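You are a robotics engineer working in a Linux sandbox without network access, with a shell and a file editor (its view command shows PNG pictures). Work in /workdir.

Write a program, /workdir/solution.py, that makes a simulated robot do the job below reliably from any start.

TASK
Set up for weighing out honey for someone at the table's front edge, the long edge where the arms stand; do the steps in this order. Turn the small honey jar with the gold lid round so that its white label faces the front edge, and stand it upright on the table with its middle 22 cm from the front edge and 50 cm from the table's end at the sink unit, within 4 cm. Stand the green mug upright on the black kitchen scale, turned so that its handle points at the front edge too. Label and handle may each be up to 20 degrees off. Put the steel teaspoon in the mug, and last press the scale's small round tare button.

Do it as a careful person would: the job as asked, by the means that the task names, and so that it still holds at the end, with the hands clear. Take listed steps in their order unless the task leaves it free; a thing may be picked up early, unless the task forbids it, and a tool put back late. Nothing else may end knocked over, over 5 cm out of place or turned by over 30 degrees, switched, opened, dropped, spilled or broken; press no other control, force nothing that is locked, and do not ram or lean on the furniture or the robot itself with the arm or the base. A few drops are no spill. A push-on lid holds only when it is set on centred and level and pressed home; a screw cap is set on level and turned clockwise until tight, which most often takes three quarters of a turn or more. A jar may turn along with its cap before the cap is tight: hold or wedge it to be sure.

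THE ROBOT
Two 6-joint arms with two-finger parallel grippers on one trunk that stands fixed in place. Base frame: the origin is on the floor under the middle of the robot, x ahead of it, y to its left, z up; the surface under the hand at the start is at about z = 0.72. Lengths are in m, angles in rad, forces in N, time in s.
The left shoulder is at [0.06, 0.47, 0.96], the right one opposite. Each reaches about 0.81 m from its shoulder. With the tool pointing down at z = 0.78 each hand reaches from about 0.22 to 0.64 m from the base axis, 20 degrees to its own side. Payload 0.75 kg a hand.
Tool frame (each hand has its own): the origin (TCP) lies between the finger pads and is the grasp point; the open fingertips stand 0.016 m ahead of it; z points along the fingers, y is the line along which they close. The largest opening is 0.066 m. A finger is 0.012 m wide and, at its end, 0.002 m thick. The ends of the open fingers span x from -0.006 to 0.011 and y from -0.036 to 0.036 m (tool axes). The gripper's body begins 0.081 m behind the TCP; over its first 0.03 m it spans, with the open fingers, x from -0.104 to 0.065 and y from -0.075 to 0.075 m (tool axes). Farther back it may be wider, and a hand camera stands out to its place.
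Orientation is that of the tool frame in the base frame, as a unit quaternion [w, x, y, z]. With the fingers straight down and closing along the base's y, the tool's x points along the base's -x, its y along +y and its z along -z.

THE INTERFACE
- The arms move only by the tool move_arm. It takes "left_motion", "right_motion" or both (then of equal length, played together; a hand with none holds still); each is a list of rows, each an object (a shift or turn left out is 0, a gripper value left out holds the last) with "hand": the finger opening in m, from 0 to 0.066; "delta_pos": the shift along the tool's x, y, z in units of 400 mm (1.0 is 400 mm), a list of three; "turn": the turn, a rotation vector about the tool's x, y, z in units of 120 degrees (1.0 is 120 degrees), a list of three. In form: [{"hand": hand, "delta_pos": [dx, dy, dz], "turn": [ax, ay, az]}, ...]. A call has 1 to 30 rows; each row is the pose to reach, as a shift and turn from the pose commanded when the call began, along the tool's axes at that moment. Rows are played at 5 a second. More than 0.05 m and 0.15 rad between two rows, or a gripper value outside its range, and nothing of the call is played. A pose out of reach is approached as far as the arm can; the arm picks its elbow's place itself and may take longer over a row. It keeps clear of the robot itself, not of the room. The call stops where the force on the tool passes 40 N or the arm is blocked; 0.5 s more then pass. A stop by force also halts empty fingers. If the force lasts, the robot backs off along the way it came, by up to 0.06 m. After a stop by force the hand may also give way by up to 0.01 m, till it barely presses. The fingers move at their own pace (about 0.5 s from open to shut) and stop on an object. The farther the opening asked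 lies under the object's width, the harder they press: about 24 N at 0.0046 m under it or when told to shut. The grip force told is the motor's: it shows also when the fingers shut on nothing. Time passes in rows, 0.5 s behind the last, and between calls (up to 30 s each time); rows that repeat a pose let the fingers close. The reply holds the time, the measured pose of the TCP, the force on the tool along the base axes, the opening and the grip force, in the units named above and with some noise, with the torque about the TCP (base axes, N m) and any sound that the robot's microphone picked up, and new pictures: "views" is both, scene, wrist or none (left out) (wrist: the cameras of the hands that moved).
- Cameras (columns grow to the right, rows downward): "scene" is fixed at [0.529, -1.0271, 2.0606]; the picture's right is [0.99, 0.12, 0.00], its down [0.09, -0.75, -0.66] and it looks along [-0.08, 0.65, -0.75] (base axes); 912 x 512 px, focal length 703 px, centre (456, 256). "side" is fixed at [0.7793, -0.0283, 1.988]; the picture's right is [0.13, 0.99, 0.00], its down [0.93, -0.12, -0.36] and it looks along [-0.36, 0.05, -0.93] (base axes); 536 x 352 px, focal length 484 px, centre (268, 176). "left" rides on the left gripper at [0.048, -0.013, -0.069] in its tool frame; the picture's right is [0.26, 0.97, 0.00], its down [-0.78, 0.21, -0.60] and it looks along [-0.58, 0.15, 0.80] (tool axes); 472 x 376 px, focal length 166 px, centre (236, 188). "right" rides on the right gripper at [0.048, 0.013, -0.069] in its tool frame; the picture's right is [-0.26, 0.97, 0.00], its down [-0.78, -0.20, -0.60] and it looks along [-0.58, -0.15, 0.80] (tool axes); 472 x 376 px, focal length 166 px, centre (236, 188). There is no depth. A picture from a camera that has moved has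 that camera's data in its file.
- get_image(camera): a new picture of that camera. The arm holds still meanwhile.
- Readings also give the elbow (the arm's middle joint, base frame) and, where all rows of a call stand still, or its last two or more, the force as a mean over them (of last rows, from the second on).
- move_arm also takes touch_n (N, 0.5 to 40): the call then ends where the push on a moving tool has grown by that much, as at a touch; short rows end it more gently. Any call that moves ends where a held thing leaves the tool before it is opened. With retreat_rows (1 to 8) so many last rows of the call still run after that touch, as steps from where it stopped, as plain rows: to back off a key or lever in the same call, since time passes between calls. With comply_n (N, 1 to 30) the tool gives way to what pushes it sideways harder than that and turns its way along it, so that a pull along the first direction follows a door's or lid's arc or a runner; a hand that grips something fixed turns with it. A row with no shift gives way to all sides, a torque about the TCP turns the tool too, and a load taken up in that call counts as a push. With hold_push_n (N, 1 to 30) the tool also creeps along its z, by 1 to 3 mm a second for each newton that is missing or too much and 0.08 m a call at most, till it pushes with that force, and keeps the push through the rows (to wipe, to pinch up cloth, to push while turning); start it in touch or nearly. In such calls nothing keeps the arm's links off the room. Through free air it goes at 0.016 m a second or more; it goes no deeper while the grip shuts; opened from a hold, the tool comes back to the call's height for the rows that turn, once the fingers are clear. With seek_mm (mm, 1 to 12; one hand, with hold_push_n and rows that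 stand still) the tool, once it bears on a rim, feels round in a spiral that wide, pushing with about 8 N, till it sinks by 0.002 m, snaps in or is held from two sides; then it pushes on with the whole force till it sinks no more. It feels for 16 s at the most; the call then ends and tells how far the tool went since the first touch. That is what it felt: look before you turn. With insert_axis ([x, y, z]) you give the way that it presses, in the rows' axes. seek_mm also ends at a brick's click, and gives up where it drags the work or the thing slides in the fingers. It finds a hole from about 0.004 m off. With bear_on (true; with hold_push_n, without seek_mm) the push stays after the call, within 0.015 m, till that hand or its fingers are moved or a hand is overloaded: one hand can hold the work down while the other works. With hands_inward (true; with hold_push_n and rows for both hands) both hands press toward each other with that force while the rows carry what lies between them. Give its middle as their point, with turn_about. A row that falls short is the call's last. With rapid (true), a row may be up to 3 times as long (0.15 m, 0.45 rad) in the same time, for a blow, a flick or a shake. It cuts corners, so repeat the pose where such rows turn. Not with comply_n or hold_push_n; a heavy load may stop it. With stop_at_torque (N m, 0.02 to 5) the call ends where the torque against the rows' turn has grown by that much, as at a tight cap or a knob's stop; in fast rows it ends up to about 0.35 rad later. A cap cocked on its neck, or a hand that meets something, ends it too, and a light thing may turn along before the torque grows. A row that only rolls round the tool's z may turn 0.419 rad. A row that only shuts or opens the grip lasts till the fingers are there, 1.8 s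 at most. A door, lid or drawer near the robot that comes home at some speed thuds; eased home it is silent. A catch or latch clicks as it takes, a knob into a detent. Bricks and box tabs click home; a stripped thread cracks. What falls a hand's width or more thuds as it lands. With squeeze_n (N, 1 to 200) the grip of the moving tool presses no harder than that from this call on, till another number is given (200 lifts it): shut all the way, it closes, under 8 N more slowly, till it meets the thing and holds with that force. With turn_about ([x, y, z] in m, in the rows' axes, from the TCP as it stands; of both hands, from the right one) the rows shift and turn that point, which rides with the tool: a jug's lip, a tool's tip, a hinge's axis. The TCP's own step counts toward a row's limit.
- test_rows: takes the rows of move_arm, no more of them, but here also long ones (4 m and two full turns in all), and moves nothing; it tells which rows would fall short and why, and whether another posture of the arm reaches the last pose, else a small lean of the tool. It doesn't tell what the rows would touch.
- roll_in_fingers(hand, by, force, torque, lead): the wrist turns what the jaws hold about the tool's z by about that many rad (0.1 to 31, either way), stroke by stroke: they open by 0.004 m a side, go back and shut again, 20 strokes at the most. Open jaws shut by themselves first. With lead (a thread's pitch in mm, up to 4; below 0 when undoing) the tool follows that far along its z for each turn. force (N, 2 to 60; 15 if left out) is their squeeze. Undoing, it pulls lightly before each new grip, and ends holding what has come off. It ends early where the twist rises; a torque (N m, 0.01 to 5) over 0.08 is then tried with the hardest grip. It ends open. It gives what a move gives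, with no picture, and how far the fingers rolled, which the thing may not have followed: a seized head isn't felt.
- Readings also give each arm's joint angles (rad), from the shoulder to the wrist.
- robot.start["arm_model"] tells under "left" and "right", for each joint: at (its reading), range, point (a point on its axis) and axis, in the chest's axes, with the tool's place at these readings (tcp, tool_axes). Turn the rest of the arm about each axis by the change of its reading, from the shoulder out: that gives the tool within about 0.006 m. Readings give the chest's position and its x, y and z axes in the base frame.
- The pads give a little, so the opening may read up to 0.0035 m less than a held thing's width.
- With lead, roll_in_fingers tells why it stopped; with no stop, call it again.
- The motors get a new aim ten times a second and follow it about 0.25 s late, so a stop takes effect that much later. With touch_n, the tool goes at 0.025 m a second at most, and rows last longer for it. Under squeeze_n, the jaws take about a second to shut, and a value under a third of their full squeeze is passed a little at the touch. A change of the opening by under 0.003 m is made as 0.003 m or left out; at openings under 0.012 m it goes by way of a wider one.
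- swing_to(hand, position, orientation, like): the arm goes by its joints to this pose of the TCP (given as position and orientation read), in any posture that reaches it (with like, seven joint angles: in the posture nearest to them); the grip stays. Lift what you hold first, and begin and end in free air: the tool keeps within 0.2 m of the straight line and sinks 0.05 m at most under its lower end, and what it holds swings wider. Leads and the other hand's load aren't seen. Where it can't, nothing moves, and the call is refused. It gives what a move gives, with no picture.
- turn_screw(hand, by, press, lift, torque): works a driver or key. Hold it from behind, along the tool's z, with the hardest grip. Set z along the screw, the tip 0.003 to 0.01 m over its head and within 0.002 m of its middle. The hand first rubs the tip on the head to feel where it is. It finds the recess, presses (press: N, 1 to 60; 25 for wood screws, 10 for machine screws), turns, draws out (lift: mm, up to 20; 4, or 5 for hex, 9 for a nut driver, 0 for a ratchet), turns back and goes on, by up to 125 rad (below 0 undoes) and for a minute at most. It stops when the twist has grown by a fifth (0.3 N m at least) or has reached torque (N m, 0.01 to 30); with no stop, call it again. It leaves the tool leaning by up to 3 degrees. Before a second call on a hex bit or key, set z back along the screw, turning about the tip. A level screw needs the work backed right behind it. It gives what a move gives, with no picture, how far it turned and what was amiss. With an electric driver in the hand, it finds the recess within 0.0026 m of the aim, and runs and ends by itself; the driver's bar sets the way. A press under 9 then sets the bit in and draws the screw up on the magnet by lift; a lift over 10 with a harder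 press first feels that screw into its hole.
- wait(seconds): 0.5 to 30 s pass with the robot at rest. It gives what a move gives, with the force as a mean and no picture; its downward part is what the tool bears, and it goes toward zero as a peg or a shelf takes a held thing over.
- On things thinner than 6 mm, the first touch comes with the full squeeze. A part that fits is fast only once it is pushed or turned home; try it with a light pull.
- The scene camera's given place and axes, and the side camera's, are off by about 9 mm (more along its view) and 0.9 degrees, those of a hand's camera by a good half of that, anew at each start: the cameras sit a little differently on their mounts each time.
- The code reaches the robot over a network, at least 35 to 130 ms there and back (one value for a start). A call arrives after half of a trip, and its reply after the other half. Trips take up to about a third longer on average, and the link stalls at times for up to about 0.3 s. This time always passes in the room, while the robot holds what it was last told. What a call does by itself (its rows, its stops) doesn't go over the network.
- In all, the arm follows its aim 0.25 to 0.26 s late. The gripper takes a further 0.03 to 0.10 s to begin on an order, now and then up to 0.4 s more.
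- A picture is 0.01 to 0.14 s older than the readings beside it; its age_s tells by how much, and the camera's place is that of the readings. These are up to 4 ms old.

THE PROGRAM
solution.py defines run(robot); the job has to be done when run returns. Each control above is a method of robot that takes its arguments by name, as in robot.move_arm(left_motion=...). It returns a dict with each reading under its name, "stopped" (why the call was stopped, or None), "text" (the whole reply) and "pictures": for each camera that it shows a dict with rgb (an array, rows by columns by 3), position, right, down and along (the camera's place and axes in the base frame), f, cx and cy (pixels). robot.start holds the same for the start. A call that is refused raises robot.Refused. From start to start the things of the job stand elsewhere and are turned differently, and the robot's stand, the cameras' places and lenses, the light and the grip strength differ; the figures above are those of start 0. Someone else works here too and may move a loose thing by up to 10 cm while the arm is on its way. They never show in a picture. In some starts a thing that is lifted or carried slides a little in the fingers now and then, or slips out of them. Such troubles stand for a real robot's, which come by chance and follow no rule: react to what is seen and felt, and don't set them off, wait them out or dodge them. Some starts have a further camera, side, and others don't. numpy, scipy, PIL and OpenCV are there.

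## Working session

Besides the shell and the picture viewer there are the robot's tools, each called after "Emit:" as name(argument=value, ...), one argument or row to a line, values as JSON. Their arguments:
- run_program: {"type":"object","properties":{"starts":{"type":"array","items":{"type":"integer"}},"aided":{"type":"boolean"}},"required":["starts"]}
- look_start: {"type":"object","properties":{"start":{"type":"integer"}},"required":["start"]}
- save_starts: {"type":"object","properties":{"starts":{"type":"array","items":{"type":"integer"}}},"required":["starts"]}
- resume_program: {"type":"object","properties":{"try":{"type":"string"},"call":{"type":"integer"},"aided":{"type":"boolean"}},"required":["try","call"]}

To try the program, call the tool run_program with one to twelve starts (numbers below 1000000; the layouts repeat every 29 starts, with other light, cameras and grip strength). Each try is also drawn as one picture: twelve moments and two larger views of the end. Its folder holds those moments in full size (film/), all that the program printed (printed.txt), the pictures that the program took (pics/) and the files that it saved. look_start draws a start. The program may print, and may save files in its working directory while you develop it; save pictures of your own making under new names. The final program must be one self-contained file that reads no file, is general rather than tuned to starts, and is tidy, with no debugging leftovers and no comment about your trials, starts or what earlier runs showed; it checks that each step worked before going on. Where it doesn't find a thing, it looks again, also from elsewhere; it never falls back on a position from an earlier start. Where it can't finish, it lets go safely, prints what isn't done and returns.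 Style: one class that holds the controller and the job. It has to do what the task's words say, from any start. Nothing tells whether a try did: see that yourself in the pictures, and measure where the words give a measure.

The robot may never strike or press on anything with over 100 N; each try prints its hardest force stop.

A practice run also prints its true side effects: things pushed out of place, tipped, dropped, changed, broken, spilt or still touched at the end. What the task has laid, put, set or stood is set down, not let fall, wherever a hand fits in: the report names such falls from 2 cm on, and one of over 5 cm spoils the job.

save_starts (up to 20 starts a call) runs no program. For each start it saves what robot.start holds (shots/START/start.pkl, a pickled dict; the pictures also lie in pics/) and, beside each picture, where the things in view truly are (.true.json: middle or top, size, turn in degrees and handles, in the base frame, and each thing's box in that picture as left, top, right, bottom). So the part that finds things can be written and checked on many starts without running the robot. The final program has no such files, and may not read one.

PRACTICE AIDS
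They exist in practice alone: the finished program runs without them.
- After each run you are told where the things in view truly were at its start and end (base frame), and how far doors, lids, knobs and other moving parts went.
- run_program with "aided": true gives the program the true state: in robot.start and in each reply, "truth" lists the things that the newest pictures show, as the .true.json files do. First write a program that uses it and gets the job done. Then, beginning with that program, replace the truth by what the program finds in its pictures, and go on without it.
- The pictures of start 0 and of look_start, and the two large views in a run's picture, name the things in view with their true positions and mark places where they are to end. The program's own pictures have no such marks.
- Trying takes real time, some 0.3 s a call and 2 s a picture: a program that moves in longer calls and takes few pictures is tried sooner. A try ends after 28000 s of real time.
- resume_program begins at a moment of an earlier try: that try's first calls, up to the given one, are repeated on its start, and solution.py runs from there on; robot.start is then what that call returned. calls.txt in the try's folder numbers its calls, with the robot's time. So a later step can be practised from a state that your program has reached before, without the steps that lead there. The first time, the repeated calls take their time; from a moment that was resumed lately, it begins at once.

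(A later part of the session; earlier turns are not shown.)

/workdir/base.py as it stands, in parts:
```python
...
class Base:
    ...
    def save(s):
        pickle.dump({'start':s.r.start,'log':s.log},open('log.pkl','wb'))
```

View /workdir/runs/027_start33/film.png

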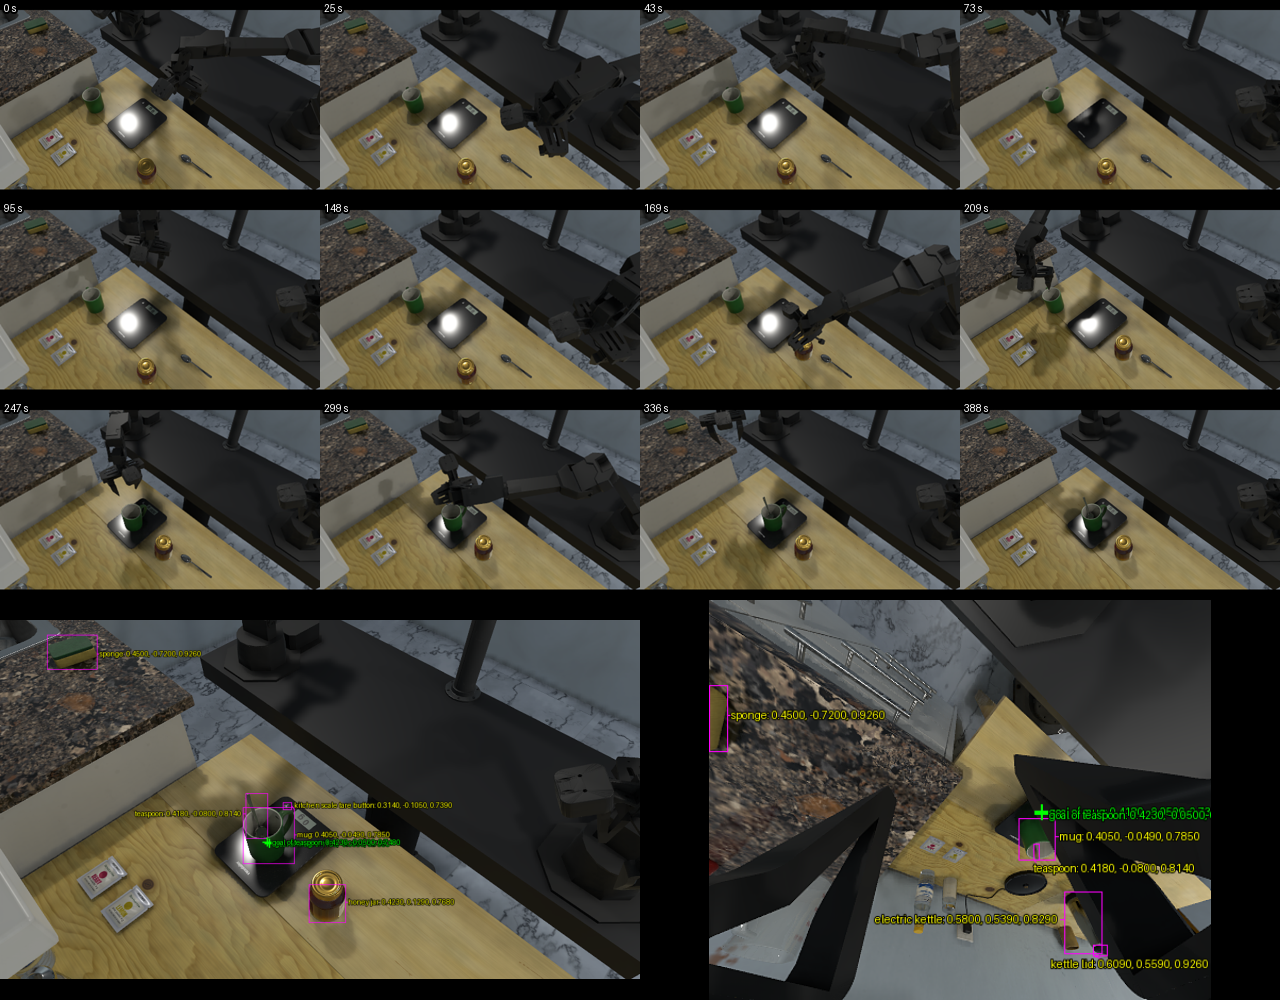

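```bash
cd /workdir; ls runs/027_start33 runs/027_start33/film; for s in 29 30 31 32 33 34; do echo "== $s"; cat runs/027_start$s/printed.txt; done; head -5 runs/027_start33/calls.txt
```

```text
runs/027_start33:
calls.txt
film
film.png
pics
printed.txt
solution.py

runs/027_start33/film:
00_0s.png
01_25s.png
02_43s.png
03_73s.png
04_95s.png
05_148s.png
06_169s.png
07_209s.png
08_247s.png
09_299s.png
10_336s.png
11_388s.png
== 29
== 30
== 31
Trying again: the jar is not where it was
== 32
== 33
== 34
Trying again: the mug is not where it was
1 0.9 s swing_to
2 5.7 s move_arm
3 10.2 s move_arm
4 11.0 s swing_to
5 14.1 s move_arm
```

Emit:
run_program(
  starts=[35,36,37,38,39,40,41,42],
  aided=false,
)

```text
start 35: the program ran to its end; ended at 444 s after 253 calls; force stops 0; side effects: none; picture: runs/028_start35/film.png
truly, at the start (base frame, m): honey jar middle [0.588, -0.185, 0.768], turned 170.0 degrees; pale worktable top top [0.578, 0.16, 0.72], turned -90.0 degrees; mug middle [0.507, -0.459, 0.767], turned -6.0 degrees; kitchen scale pan top [0.418, -0.25, 0.738], turned -90.0 degrees; teaspoon middle [0.452, 0.157, 0.727], turned 15.0 degrees; kitchen scale tare button middle [0.314, -0.305, 0.739], slid to -0.0 (shut 0.0, open 0.002); kitchen scale middle [0.4, -0.25, 0.729], turned -90.0 degrees; lid middle [0.588, -0.185, 0.812], turned 170.0 degrees; kettle switch middle [0.522, 0.298, 0.937], turned to 0.0 degrees (shut 0.0, open 14.0)
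truly, at the end (base frame, m): honey jar middle [0.423, -0.074, 0.768], turned -91.0 degrees; pale worktable top top [0.578, 0.16, 0.72], turned -90.0 degrees; mug middle [0.4, -0.25, 0.785], turned 178.0 degrees; kitchen scale pan top [0.418, -0.25, 0.738], turned -90.0 degrees; teaspoon middle [0.422, -0.229, 0.809], turned -109.0 degrees; kitchen scale tare button middle [0.314, -0.305, 0.739], slid to -0.0 (shut 0.0, open 0.002); kettle switch middle [0.522, 0.298, 0.937], turned to 0.0 degrees (shut 0.0, open 14.0); kettle lid middle [0.609, 0.359, 0.926], turned to -0.0 degrees (shut 0.0, open 78.0); kitchen scale middle [0.4, -0.25, 0.729], turned -90.0 degrees; electric kettle middle [0.58, 0.339, 0.829], turned -145.0 degrees
truly, parts that move: kitchen scale tare button slides from 0 (shut) to 2 (open) mm: -0 at the start, -0 to 2 on the way, -0 at the end; kettle switch turns from 0 (shut) to 14 (open) degrees: 0 at the start, 0 to 0 on the way, 0 at the end; kettle lid turns from 0 (shut) to 78 (open) degrees: -0 at the start, -0 to -0 on the way, -0 at the end; top left sink unit drawer slides from 0 (shut) to 475 (open) mm: 0 at the start, 0 to 0 on the way, 0 at the end; second left sink unit drawer slides from 0 (shut) to 475 (open) mm: 0 at the start, 0 to 0 on the way, 0 at the end

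start 36: the program ran to its end; ended at 408 s after 225 calls; force stops 0; side effects: none; picture: runs/028_start36/film.png
truly, at the start (base frame, m): honey jar middle [0.531, 0.101, 0.768], turned -88.0 degrees; pale worktable top top [0.578, 0.36, 0.72], turned -90.0 degrees; mug middle [0.46, -0.238, 0.767], turned 99.0 degrees; kitchen scale pan top [0.418, -0.05, 0.738], turned -90.0 degrees; teaspoon middle [0.363, 0.294, 0.727], turned 93.0 degrees; kitchen scale tare button middle [0.314, -0.105, 0.739], slid to -0.0 (shut 0.0, open 0.002); lid middle [0.531, 0.101, 0.812], turned -88.0 degrees; kitchen scale middle [0.4, -0.05, 0.729], turned -90.0 degrees; kettle switch middle [0.522, 0.498, 0.937], turned to 0.0 degrees (shut 0.0, open 14.0); kettle base middle [0.68, 0.22, 0.732], turned -90.0 degrees; tear strip middle [0.671, -0.15, 0.725], turned -90.0 degrees; tear strip middle [0.672, -0.25, 0.725], turned -90.0 degrees
truly, at the end (base frame, m): honey jar middle [0.427, 0.132, 0.768], turned -90.0 degrees; pale worktable top top [0.578, 0.36, 0.72], turned -90.0 degrees; mug middle [0.406, -0.05, 0.785], turned 177.0 degrees; kitchen scale pan top [0.418, -0.05, 0.738], turned -90.0 degrees; teaspoon middle [0.439, -0.062, 0.807], turned 157.0 degrees; kitchen scale tare button middle [0.314, -0.105, 0.739], slid to -0.0 (shut 0.0, open 0.002); kettle switch middle [0.522, 0.498, 0.937], turned to 0.0 degrees (shut 0.0, open 14.0); sponge middle [0.45, -0.72, 0.926]; kettle lid middle [0.609, 0.559, 0.926], turned to -0.0 degrees (shut 0.0, open 78.0); lid middle [0.427, 0.132, 0.812], turned -90.0 degrees; electric kettle middle [0.58, 0.539, 0.829], turned -145.0 degrees
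truly, parts that move: kitchen scale tare button slides from 0 (shut) to 2 (open) mm: -0 at the start, -0 to 2 on the way, -0 at the end; kettle switch turns from 0 (shut) to 14 (open) degrees: 0 at the start, 0 to 0 on the way, 0 at the end; top left sink unit drawer slides from 0 (shut) to 475 (open) mm: 0 at the start, 0 to 0 on the way, 0 at the end; kettle lid turns from 0 (shut) to 78 (open) degrees: -0 at the start, -0 to -0 on the way, -0 at the end; second left sink unit drawer slides from 0 (shut) to 475 (open) mm: 0 at the start, 0 to 0 on the way, 0 at the end

start 37: the program ran to its end; ended at 417 s after 224 calls; force stops 0; side effects: none; picture: runs/028_start37/film.png
truly, at the start (base frame, m): honey jar middle [0.572, 0.023, 0.768], turned 139.0 degrees; pale worktable top top [0.578, 0.36, 0.72], turned -90.0 degrees; mug middle [0.477, -0.307, 0.767], turned 112.0 degrees; kitchen scale pan top [0.418, -0.05, 0.738], turned -90.0 degrees; teaspoon middle [0.317, 0.3, 0.727], turned 167.0 degrees; kitchen scale tare button middle [0.314, -0.105, 0.739], slid to -0.0 (shut 0.0, open 0.002); lid middle [0.572, 0.023, 0.812], turned 139.0 degrees; kitchen scale middle [0.4, -0.05, 0.729], turned -90.0 degrees; kettle switch middle [0.522, 0.498, 0.937], turned to 0.0 degrees (shut 0.0, open 14.0)
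truly, at the end (base frame, m): honey jar middle [0.431, 0.13, 0.768], turned -91.0 degrees; pale worktable top top [0.578, 0.36, 0.72], turned -90.0 degrees; mug middle [0.399, -0.041, 0.785], turned 173.0 degrees; kitchen scale pan top [0.418, -0.05, 0.738], turned -90.0 degrees; teaspoon middle [0.409, -0.063, 0.809], turned 70.0 degrees; kitchen scale tare button middle [0.314, -0.105, 0.739], slid to -0.0 (shut 0.0, open 0.002); kettle switch middle [0.522, 0.498, 0.937], turned to 0.0 degrees (shut 0.0, open 14.0); sponge middle [0.45, -0.72, 0.926]; kettle lid middle [0.609, 0.559, 0.926], turned to -0.0 degrees (shut 0.0, open 78.0)
truly, parts that move: kitchen scale tare button slides from 0 (shut) to 2 (open) mm: -0 at the start, -0 to 2 on the way, -0 at the end; kettle switch turns from 0 (shut) to 14 (open) degrees: 0 at the start, 0 to 0 on the way, 0 at the end; kettle lid turns from 0 (shut) to 78 (open) degrees: -0 at the start, -0 to -0 on the way, -0 at the end; top left sink unit drawer slides from 0 (shut) to 475 (open) mm: 0 at the start, 0 to 0 on the way, 0 at the end; second left sink unit drawer slides from 0 (shut) to 475 (open) mm: 0 at the start, 0 to 0 on the way, 0 at the end

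start 38: the program ran to its end; ended at 497 s after 284 calls; force stops 0; side effects: none; picture: runs/028_start38/film.png
truly, at the start (base frame, m): honey jar middle [0.638, 0.11, 0.768], turned -19.0 degrees; pale worktable top top [0.628, 0.41, 0.72], turned -90.0 degrees; mug middle [0.501, -0.277, 0.767], turned 162.0 degrees; kitchen scale pan top [0.468, 0.0, 0.738], turned -90.0 degrees; teaspoon middle [0.461, 0.311, 0.727], turned -16.0 degrees; kitchen scale tare button middle [0.364, -0.055, 0.739], slid to -0.0 (shut 0.0, open 0.002); kettle switch middle [0.572, 0.548, 0.937], turned to 0.0 degrees (shut 0.0, open 14.0); kettle lid middle [0.659, 0.609, 0.926], turned to -0.0 degrees (shut 0.0, open 78.0); electric kettle middle [0.63, 0.589, 0.829], turned -145.0 degrees; kitchen scale middle [0.45, 0.0, 0.729], turned -90.0 degrees
truly, at the end (base frame, m): honey jar middle [0.483, 0.179, 0.768], turned -90.0 degrees; pale worktable top top [0.628, 0.41, 0.72], turned -90.0 degrees; mug middle [0.456, -0.001, 0.785], turned -176.0 degrees; kitchen scale pan top [0.468, 0.0, 0.738], turned -90.0 degrees; teaspoon middle [0.481, -0.022, 0.81], turned 109.0 degrees; kitchen scale tare button middle [0.364, -0.055, 0.739], slid to -0.0 (shut 0.0, open 0.002); kettle switch middle [0.572, 0.548, 0.937], turned to 0.0 degrees (shut 0.0, open 14.0); sponge middle [0.5, -0.67, 0.926]; lid middle [0.483, 0.179, 0.812], turned -90.0 degrees
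truly, parts that move: kitchen scale tare button slides from 0 (shut) to 2 (open) mm: -0 at the start, -0 to 2 on the way, -0 at the end; kettle switch turns from 0 (shut) to 14 (open) degrees: 0 at the start, 0 to 0 on the way, 0 at the end; kettle lid turns from 0 (shut) to 78 (open) degrees: -0 at the start, -0 to -0 on the way, -0 at the end; top left sink unit drawer slides from 0 (shut) to 475 (open) mm: 0 at the start, 0 to 0 on the way, 0 at the end; second left sink unit drawer slides from 0 (shut) to 475 (open) mm: 0 at the start, 0 to 0 on the way, 0 at the end
Trying again: the mug is not where it was

start 39: the program ran to its end; ended at 414 s after 238 calls; force stops 0; side effects: none; picture: runs/028_start39/film.png
truly, at the start (base frame, m): honey jar middle [0.521, 0.147, 0.768], turned -153.0 degrees; pale worktable top top [0.578, 0.41, 0.72], turned -90.0 degrees; mug middle [0.479, -0.171, 0.767], turned 111.0 degrees; kitchen scale pan top [0.418, 0.0, 0.738], turned -90.0 degrees; teaspoon middle [0.504, 0.388, 0.727], turned -173.0 degrees; kitchen scale tare button middle [0.314, -0.055, 0.739], slid to -0.0 (shut 0.0, open 0.002); lid middle [0.521, 0.147, 0.812], turned -153.0 degrees; kitchen scale middle [0.4, 0.0, 0.729], turned -90.0 degrees; kettle switch middle [0.522, 0.548, 0.937], turned to 0.0 degrees (shut 0.0, open 14.0); kettle base middle [0.68, 0.27, 0.732], turned -90.0 degrees; tear strip middle [0.671, -0.101, 0.725], turned -90.0 degrees
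truly, at the end (base frame, m): honey jar middle [0.43, 0.175, 0.768], turned -83.0 degrees; pale worktable top top [0.578, 0.41, 0.72], turned -90.0 degrees; mug middle [0.404, 0.004, 0.785], turned 179.0 degrees; kitchen scale pan top [0.418, 0.0, 0.738], turned -90.0 degrees; teaspoon middle [0.417, -0.023, 0.812], turned 82.0 degrees; kitchen scale tare button middle [0.314, -0.055, 0.739], slid to -0.0 (shut 0.0, open 0.002); kettle switch middle [0.522, 0.548, 0.937], turned to 0.0 degrees (shut 0.0, open 14.0); sponge middle [0.45, -0.67, 0.926]; kettle lid middle [0.609, 0.609, 0.926], turned to -0.0 degrees (shut 0.0, open 78.0); lid middle [0.43, 0.175, 0.812], turned -83.0 degrees; top left sink unit drawer middle [0.581, -0.554, 0.789], slid to 0.0 (shut 0.0, open 0.475)
truly, parts that move: kitchen scale tare button slides from 0 (shut) to 2 (open) mm: -0 at the start, -0 to 2 on the way, -0 at the end; kettle switch turns from 0 (shut) to 14 (open) degrees: 0 at the start, 0 to 0 on the way, 0 at the end; top left sink unit drawer slides from 0 (shut) to 475 (open) mm: 0 at the start, 0 to 0 on the way, 0 at the end; kettle lid turns from 0 (shut) to 78 (open) degrees: -0 at the start, -0 to -0 on the way, -0 at the end; second left sink unit drawer slides from 0 (shut) to 475 (open) mm: 0 at the start, 0 to 0 on the way, 0 at the end
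Trying again: the mug is not where it was

start 40: the program ran to its end; ended at 385 s after 215 calls; force stops 0; side effects: none; picture: runs/028_start40/film.png
truly, at the start (base frame, m): honey jar middle [0.578, 0.068, 0.768], turned -83.0 degrees; pale worktable top top [0.578, 0.36, 0.72], turned -90.0 degrees; mug middle [0.485, -0.316, 0.767], turned -107.0 degrees; kitchen scale pan top [0.418, -0.05, 0.738], turned -90.0 degrees; teaspoon middle [0.372, 0.358, 0.727], turned 108.0 degrees; kitchen scale tare button middle [0.314, -0.105, 0.739], slid to -0.0 (shut 0.0, open 0.002); kettle switch middle [0.522, 0.498, 0.937], turned to 0.0 degrees (shut 0.0, open 14.0); kettle lid middle [0.609, 0.559, 0.926], turned to -0.0 degrees (shut 0.0, open 78.0); kitchen scale middle [0.4, -0.05, 0.729], turned -90.0 degrees; electric kettle middle [0.58, 0.539, 0.829], turned -145.0 degrees; lid middle [0.578, 0.068, 0.812], turned -83.0 degrees
truly, at the end (base frame, m): honey jar middle [0.427, 0.13, 0.768], turned -87.0 degrees; pale worktable top top [0.578, 0.36, 0.72], turned -90.0 degrees; mug middle [0.4, -0.052, 0.785], turned -176.0 degrees; kitchen scale pan top [0.418, -0.05, 0.738], turned -90.0 degrees; teaspoon middle [0.425, -0.072, 0.81], turned 114.0 degrees; kitchen scale tare button middle [0.314, -0.105, 0.739], slid to -0.0 (shut 0.0, open 0.002); kettle switch middle [0.522, 0.498, 0.937], turned to 0.0 degrees (shut 0.0, open 14.0); sponge middle [0.45, -0.72, 0.926]; kettle lid middle [0.609, 0.559, 0.926], turned to -0.0 degrees (shut 0.0, open 78.0)
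truly, parts that move: kitchen scale tare button slides from 0 (shut) to 2 (open) mm: -0 at the start, -0 to 2 on the way, -0 at the end; kettle switch turns from 0 (shut) to 14 (open) degrees: 0 at the start, 0 to 0 on the way, 0 at the end; kettle lid turns from 0 (shut) to 78 (open) degrees: -0 at the start, -0 to -0 on the way, -0 at the end; top left sink unit drawer slides from 0 (shut) to 475 (open) mm: 0 at the start, 0 to 0 on the way, 0 at the end; second left sink unit drawer slides from 0 (shut) to 475 (open) mm: 0 at the start, 0 to 0 on the way, 0 at the end

start 41: the program ran to its end; ended at 391 s after 217 calls; force stops 0; side effects: none; picture: runs/028_start41/film.png
truly, at the start (base frame, m): honey jar middle [0.525, 0.105, 0.768], turned 145.0 degrees; pale worktable top top [0.578, 0.36, 0.72], turned -90.0 degrees; mug middle [0.453, -0.229, 0.767], turned -123.0 degrees; kitchen scale pan top [0.418, -0.05, 0.738], turned -90.0 degrees; teaspoon middle [0.345, 0.286, 0.727], turned 87.0 degrees; kitchen scale tare button middle [0.314, -0.105, 0.739], slid to -0.0 (shut 0.0, open 0.002); lid middle [0.525, 0.105, 0.812], turned 145.0 degrees; kitchen scale middle [0.4, -0.05, 0.729], turned -90.0 degrees; kettle switch middle [0.522, 0.498, 0.937], turned to 0.0 degrees (shut 0.0, open 14.0)
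truly, at the end (base frame, m): honey jar middle [0.427, 0.132, 0.768], turned -89.0 degrees; pale worktable top top [0.578, 0.36, 0.72], turned -90.0 degrees; mug middle [0.404, -0.05, 0.785], turned 175.0 degrees; kitchen scale pan top [0.418, -0.05, 0.738], turned -90.0 degrees; teaspoon middle [0.426, -0.069, 0.807], turned 101.0 degrees; kitchen scale tare button middle [0.314, -0.105, 0.739], slid to -0.0 (shut 0.0, open 0.002); kettle switch middle [0.522, 0.498, 0.937], turned to 0.0 degrees (shut 0.0, open 14.0); sponge middle [0.45, -0.72, 0.926]; kettle lid middle [0.609, 0.559, 0.926], turned to -0.0 degrees (shut 0.0, open 78.0)
truly, parts that move: kitchen scale tare button slides from 0 (shut) to 2 (open) mm: -0 at the start, -0 to 2 on the way, -0 at the end; kettle switch turns from 0 (shut) to 14 (open) degrees: 0 at the start, 0 to 0 on the way, 0 at the end; kettle lid turns from 0 (shut) to 78 (open) degrees: -0 at the start, -0 to -0 on the way, -0 at the end; top left sink unit drawer slides from 0 (shut) to 475 (open) mm: 0 at the start, 0 to 0 on the way, 0 at the end

start 42: the program ran to its end; ended at 511 s after 297 calls; force stops 0; side effects: none; picture: runs/028_start42/film.png
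truly, at the start (base frame, m): honey jar middle [0.572, 0.098, 0.768], turned 50.0 degrees; pale worktable top top [0.578, 0.41, 0.72], turned -90.0 degrees; mug middle [0.497, -0.16, 0.767], turned -15.0 degrees; kitchen scale pan top [0.418, 0.0, 0.738], turned -90.0 degrees; teaspoon middle [0.471, 0.378, 0.727], turned -48.0 degrees; kitchen scale tare button middle [0.314, -0.055, 0.739], slid to -0.0 (shut 0.0, open 0.002); lid middle [0.572, 0.098, 0.812], turned 50.0 degrees; kitchen scale middle [0.4, 0.0, 0.729], turned -90.0 degrees; kettle switch middle [0.522, 0.548, 0.937], turned to 0.0 degrees (shut 0.0, open 14.0)
truly, at the end (base frame, m): honey jar middle [0.428, 0.177, 0.768], turned -89.0 degrees; pale worktable top top [0.578, 0.41, 0.72], turned -90.0 degrees; mug middle [0.404, 0.0, 0.785], turned 172.0 degrees; kitchen scale pan top [0.418, 0.0, 0.738], turned -90.0 degrees; teaspoon middle [0.445, -0.003, 0.81], turned -180.0 degrees; kitchen scale tare button middle [0.314, -0.055, 0.739], slid to -0.0 (shut 0.0, open 0.002); kettle switch middle [0.522, 0.548, 0.937], turned to 0.0 degrees (shut 0.0, open 14.0); sponge middle [0.45, -0.67, 0.926]; kettle lid middle [0.609, 0.609, 0.926], turned to -0.0 degrees (shut 0.0, open 78.0); lid middle [0.428, 0.177, 0.812], turned -89.0 degrees
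truly, parts that move: kitchen scale tare button slides from 0 (shut) to 2 (open) mm: -0 at the start, -0 to 2 on the way, -0 at the end; kettle switch turns from 0 (shut) to 14 (open) degrees: 0 at the start, 0 to 0 on the way, 0 at the end; kettle lid turns from 0 (shut) to 78 (open) degrees: -0 at the start, -0 to -0 on the way, -0 at the end; top left sink unit drawer slides from 0 (shut) to 475 (open) mm: 0 at the start, 0 to 0 on the way, 0 at the end
Trying again: no free way
Trying again: stopped in row 10 (left hand): the held thing left the tool; the commanded pose is now the measured one
```

View /workdir/runs/028_start42/film.png

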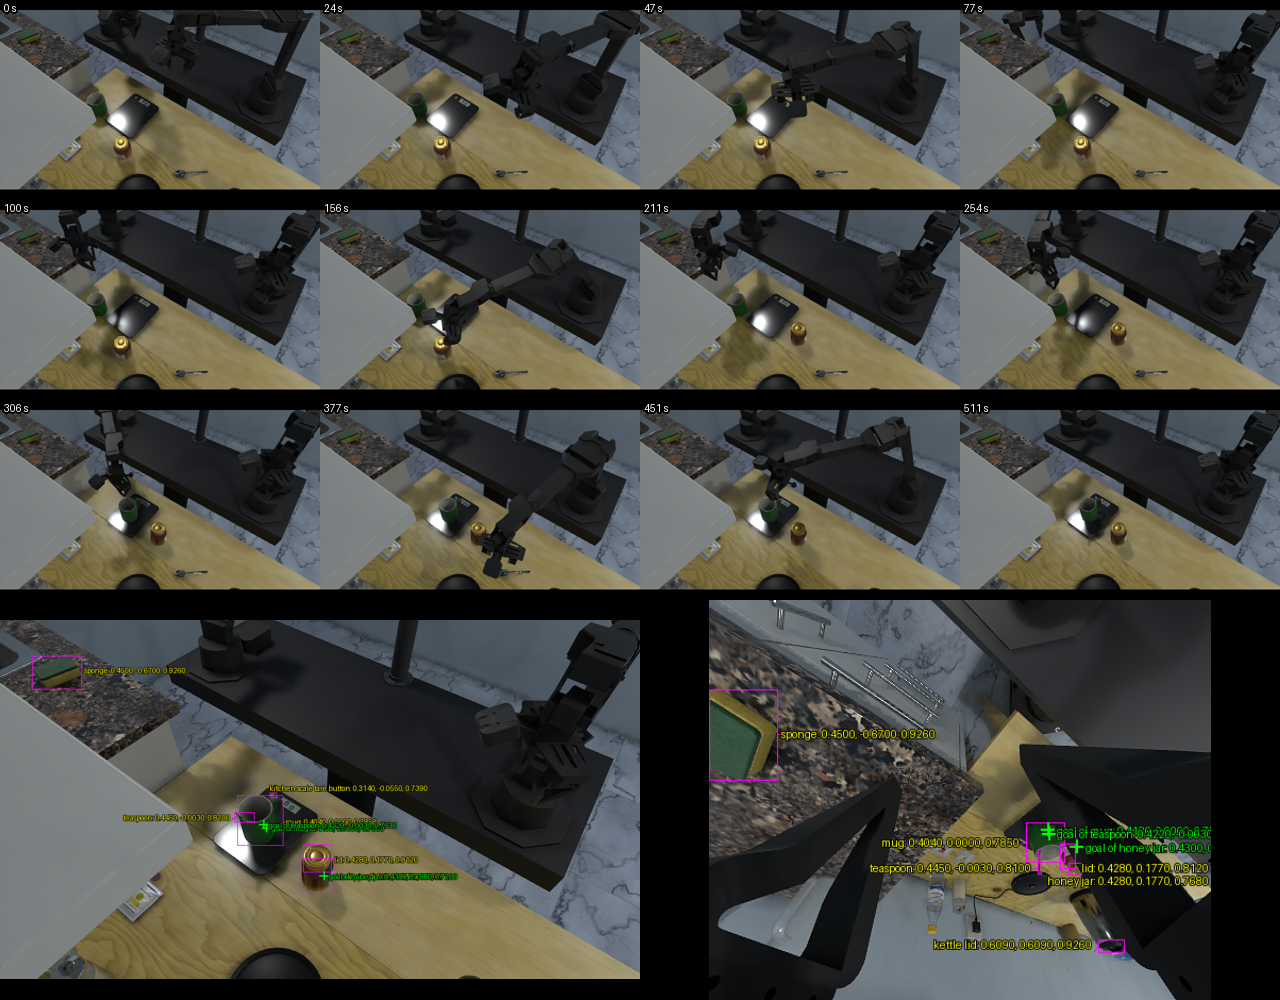

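```bash
cd /workdir; cat runs/028_start42/printed.txt; sed -n 140,297p runs/028_start42/calls.txt | awk '{printf "%s:%s:%s ", $1,$2,$4} END {print ""}' | cut -c1-4000; ls runs/028_start42/pics | grep png | tr '\n' ' '
```

```text
Trying again: no free way
Trying again: stopped in row 10 (left hand): the held thing left the tool; the commanded pose is now the measured one
140:263.0:get_image 141:263.1:get_image 142:264.2:move_arm 143:264.3:get_image 144:265.9:move_arm 145:267.5:move_arm 146:268.3:move_arm 147:270.1:move_arm 148:271.9:move_arm 149:272.7:move_arm 150:276.9:move_arm 151:281.1:move_arm 152:285.3:move_arm 153:289.5:move_arm 154:289.6:get_image 155:290.4:move_arm 156:290.5:get_image 157:290.6:get_image 158:291.7:move_arm 159:292.5:move_arm 160:293.3:move_arm 161:294.1:move_arm 162:294.9:move_arm 163:295.7:move_arm 164:296.5:move_arm 165:297.4:move_arm 166:298.2:move_arm 167:299.0:move_arm 168:299.8:move_arm 169:300.6:move_arm 170:301.4:move_arm 171:302.1:move_arm 172:303.9:move_arm 173:306.3:move_arm 174:309.8:move_arm 175:310.6:move_arm 176:310.6:get_image 177:315.7:move_arm 178:316.5:move_arm 179:316.6:get_image 180:321.9:move_arm 181:326.5:move_arm 182:330.6:move_arm 183:334.4:move_arm 184:338.1:move_arm 185:338.2:get_image 186:339.1:move_arm 187:339.1:get_image 188:339.2:get_image 189:340.2:move_arm 190:340.3:get_image 191:342.6:move_arm 192:343.4:move_arm 193:344.2:move_arm 194:345.4:move_arm 195:346.2:move_arm 196:347.0:move_arm 197:347.9:move_arm 198:348.8:move_arm 199:349.6:move_arm 200:350.4:move_arm 201:351.2:move_arm 202:352.0:move_arm 203:352.8:move_arm 204:354.6:move_arm 205:356.4:move_arm 206:359.5:move_arm 207:360.4:swing_to 208:363.4:move_arm 209:368.2:move_arm 210:372.8:move_arm 211:373.6:move_arm 212:373.7:get_image 213:377.4:move_arm 214:378.2:move_arm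 215:378.2:get_image 216:383.5:move_arm 217:387.9:move_arm 218:392.1:move_arm 219:392.1:get_image 220:393.0:move_arm 221:393.1:get_image 222:393.1:get_image 223:394.1:move_arm 224:394.2:get_image 225:396.6:move_arm 226:397.4:move_arm 227:398.1:move_arm 228:399.6:move_arm 229:400.4:move_arm 230:401.1:move_arm 231:402.0:move_arm 232:402.8:move_arm 233:403.6:move_arm 234:404.4:move_arm 235:405.2:move_arm 236:406.0:move_arm 237:407.8:move_arm 238:409.6:move_arm 239:414.2:move_arm 240:418.7:move_arm 241:423.1:move_arm 242:427.5:move_arm 243:427.6:get_image 244:428.4:move_arm 245:428.5:get_image 246:428.6:get_image 247:431.3:move_arm 248:432.1:move_arm 249:432.9:move_arm 250:434.7:move_arm 251:435.5:move_arm 252:437.3:move_arm 253:440.3:move_arm 254:444.7:move_arm 255:445.5:move_arm 256:445.6:get_image 257:450.7:move_arm 258:451.5:move_arm 259:451.6:get_image 260:456.7:move_arm 261:461.5:move_arm 262:465.6:move_arm 263:469.5:move_arm 264:473.5:move_arm 265:474.5:move_arm 266:474.6:get_image 267:475.4:move_arm 268:477.4:move_arm 269:478.8:move_arm 270:479.6:move_arm 271:480.8:move_arm 272:481.6:move_arm 273:482.4:move_arm 274:483.2:move_arm 275:484.0:move_arm 276:484.8:move_arm 277:485.6:move_arm 278:486.3:move_arm 279:487.1:move_arm 280:487.9:move_arm 281:488.7:move_arm 282:489.5:move_arm 283:490.3:move_arm 284:492.3:move_arm 285:493.1:move_arm 286:495.1:move_arm 287:495.9:move_arm 288:496.0:get_image 289:500.2:move_arm 290:504.4:move_arm 291:508.6:move_arm 292:508.7:get_image 293:509.5:move_arm 294:509.6:get_image 295:510.4:move_arm 296:510.5:get_image 297:510.6:get_image 
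000_left.png 000_right.png 000_scene.png 000_side.png 010_left.png 013_left.png 018_left.png 022_left.png 026_left.png 030_left.png 034_left.png 037_left.png 046_right.png 049_right.png 054_right.png 058_right.png 062_right.png 066_right.png 070_right.png 073_right.png 077_scene.png 078_side.png 083_scene.png 085_right.png 086_side.png 088_left.png 112_left.png 116_left.png 124_scene.png 126_left.png 127_side.png 129_right.png 159_right.png 162_right.png 164_scene.png 166_left.png 167_side.png 169_right.png 181_scene.png 183_left.png 184_side.png 204_right.png 207_right.png 214_scene.png 216_right.png 217_side.png 219_left.png 242_left.png 246_left.png 250_scene.png 252_right.png 253_side.png 255_left.png 275_scene.png 277_right.png 278_side.png 288_left.png 292_left.png 300_right.png 322_right.png 327_scene.png 329_right.png 331_left.png 332_side.png 
```

```bash
cd /workdir && cat > t60.py <<'EOF'
import glob, os, sys, re
from PIL import Image, ImageDraw
runs = sorted(sum([glob.glob(f'runs/{p}_start*') for p in sys.argv[2:]], []))
tiles = []
for r in runs:
    pics = sorted(glob.glob(r + '/pics/*.png'))
    # the last picture before the final glance
    names = [os.path.basename(p) for p in pics]
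    last_scene = max(i for i, n in enumerate(names) if 'scene' in n)
    im = Image.open(pics[last_scene - 1]).convert('RGB')
    d = ImageDraw.Draw(im); d.rectangle([0, 0, 190, 14], fill='black'); d.text((2, 1), os.path.basename(r) + ' ' + names[last_scene - 1], fill='yellow')
    tiles.append(im.crop((0, 0, 472, 330)))
W = 4
sheet = Image.new('RGB', (472 * W, 330 * ((len(tiles) + W - 1) // W)))
for i, t in enumerate(tiles): sheet.paste(t, (472 * (i % W), 330 * (i // W)))
sheet.save(sys.argv[1])
EOF
python3 t60.py v/final_tare_027_028.png 027 028
python3 - <<'EOF'
import numpy as np
rows={29:((.578,.36),(.428,.129,-88),(-180)),30:((.578,.36),(.427,.127,-91),-180),31:((.578,.41),(.423,.175,-91),178),32:((.628,.31),(.471,.076,-89),-179),
33:((.578,.36),(.423,.129,-88),177),34:((.578,.36),(.427,.129,-91),-178),35:((.578,.16),(.423,-.074,-91),178),36:((.578,.36),(.427,.132,-90),177),
37:((.578,.36),(.431,.13,-91),173),38:((.628,.41),(.483,.179,-90),-176),39:((.578,.41),(.43,.175,-83),179),40:((.578,.36),(.427,.13,-87),-176),
41:((.578,.36),(.427,.132,-89),175),42:((.578,.41),(.428,.177,-89),172)}
for s,(t,j,m) in rows.items():
    print(s, 'jar off mm %.0f'%(1000*np.hypot(j[0]-t[0]+.148,j[1]-t[1]+.23)),'label',j[2]+90,'handle',m%360-180)
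EOF
```

```text
29 jar off mm 2 label 2 handle 0
30 jar off mm 4 label -1 handle 0
31 jar off mm 9 label -1 handle -2
32 jar off mm 10 label 1 handle 1
33 jar off mm 7 label 2 handle -3
34 jar off mm 3 label -1 handle 2
35 jar off mm 8 label -1 handle -2
36 jar off mm 4 label 0 handle -3
37 jar off mm 1 label -1 handle -7
38 jar off mm 3 label 0 handle 4
39 jar off mm 5 label 7 handle -1
40 jar off mm 3 label 3 handle 4
41 jar off mm 4 label 1 handle -5
42 jar off mm 4 label 1 handle -8
```

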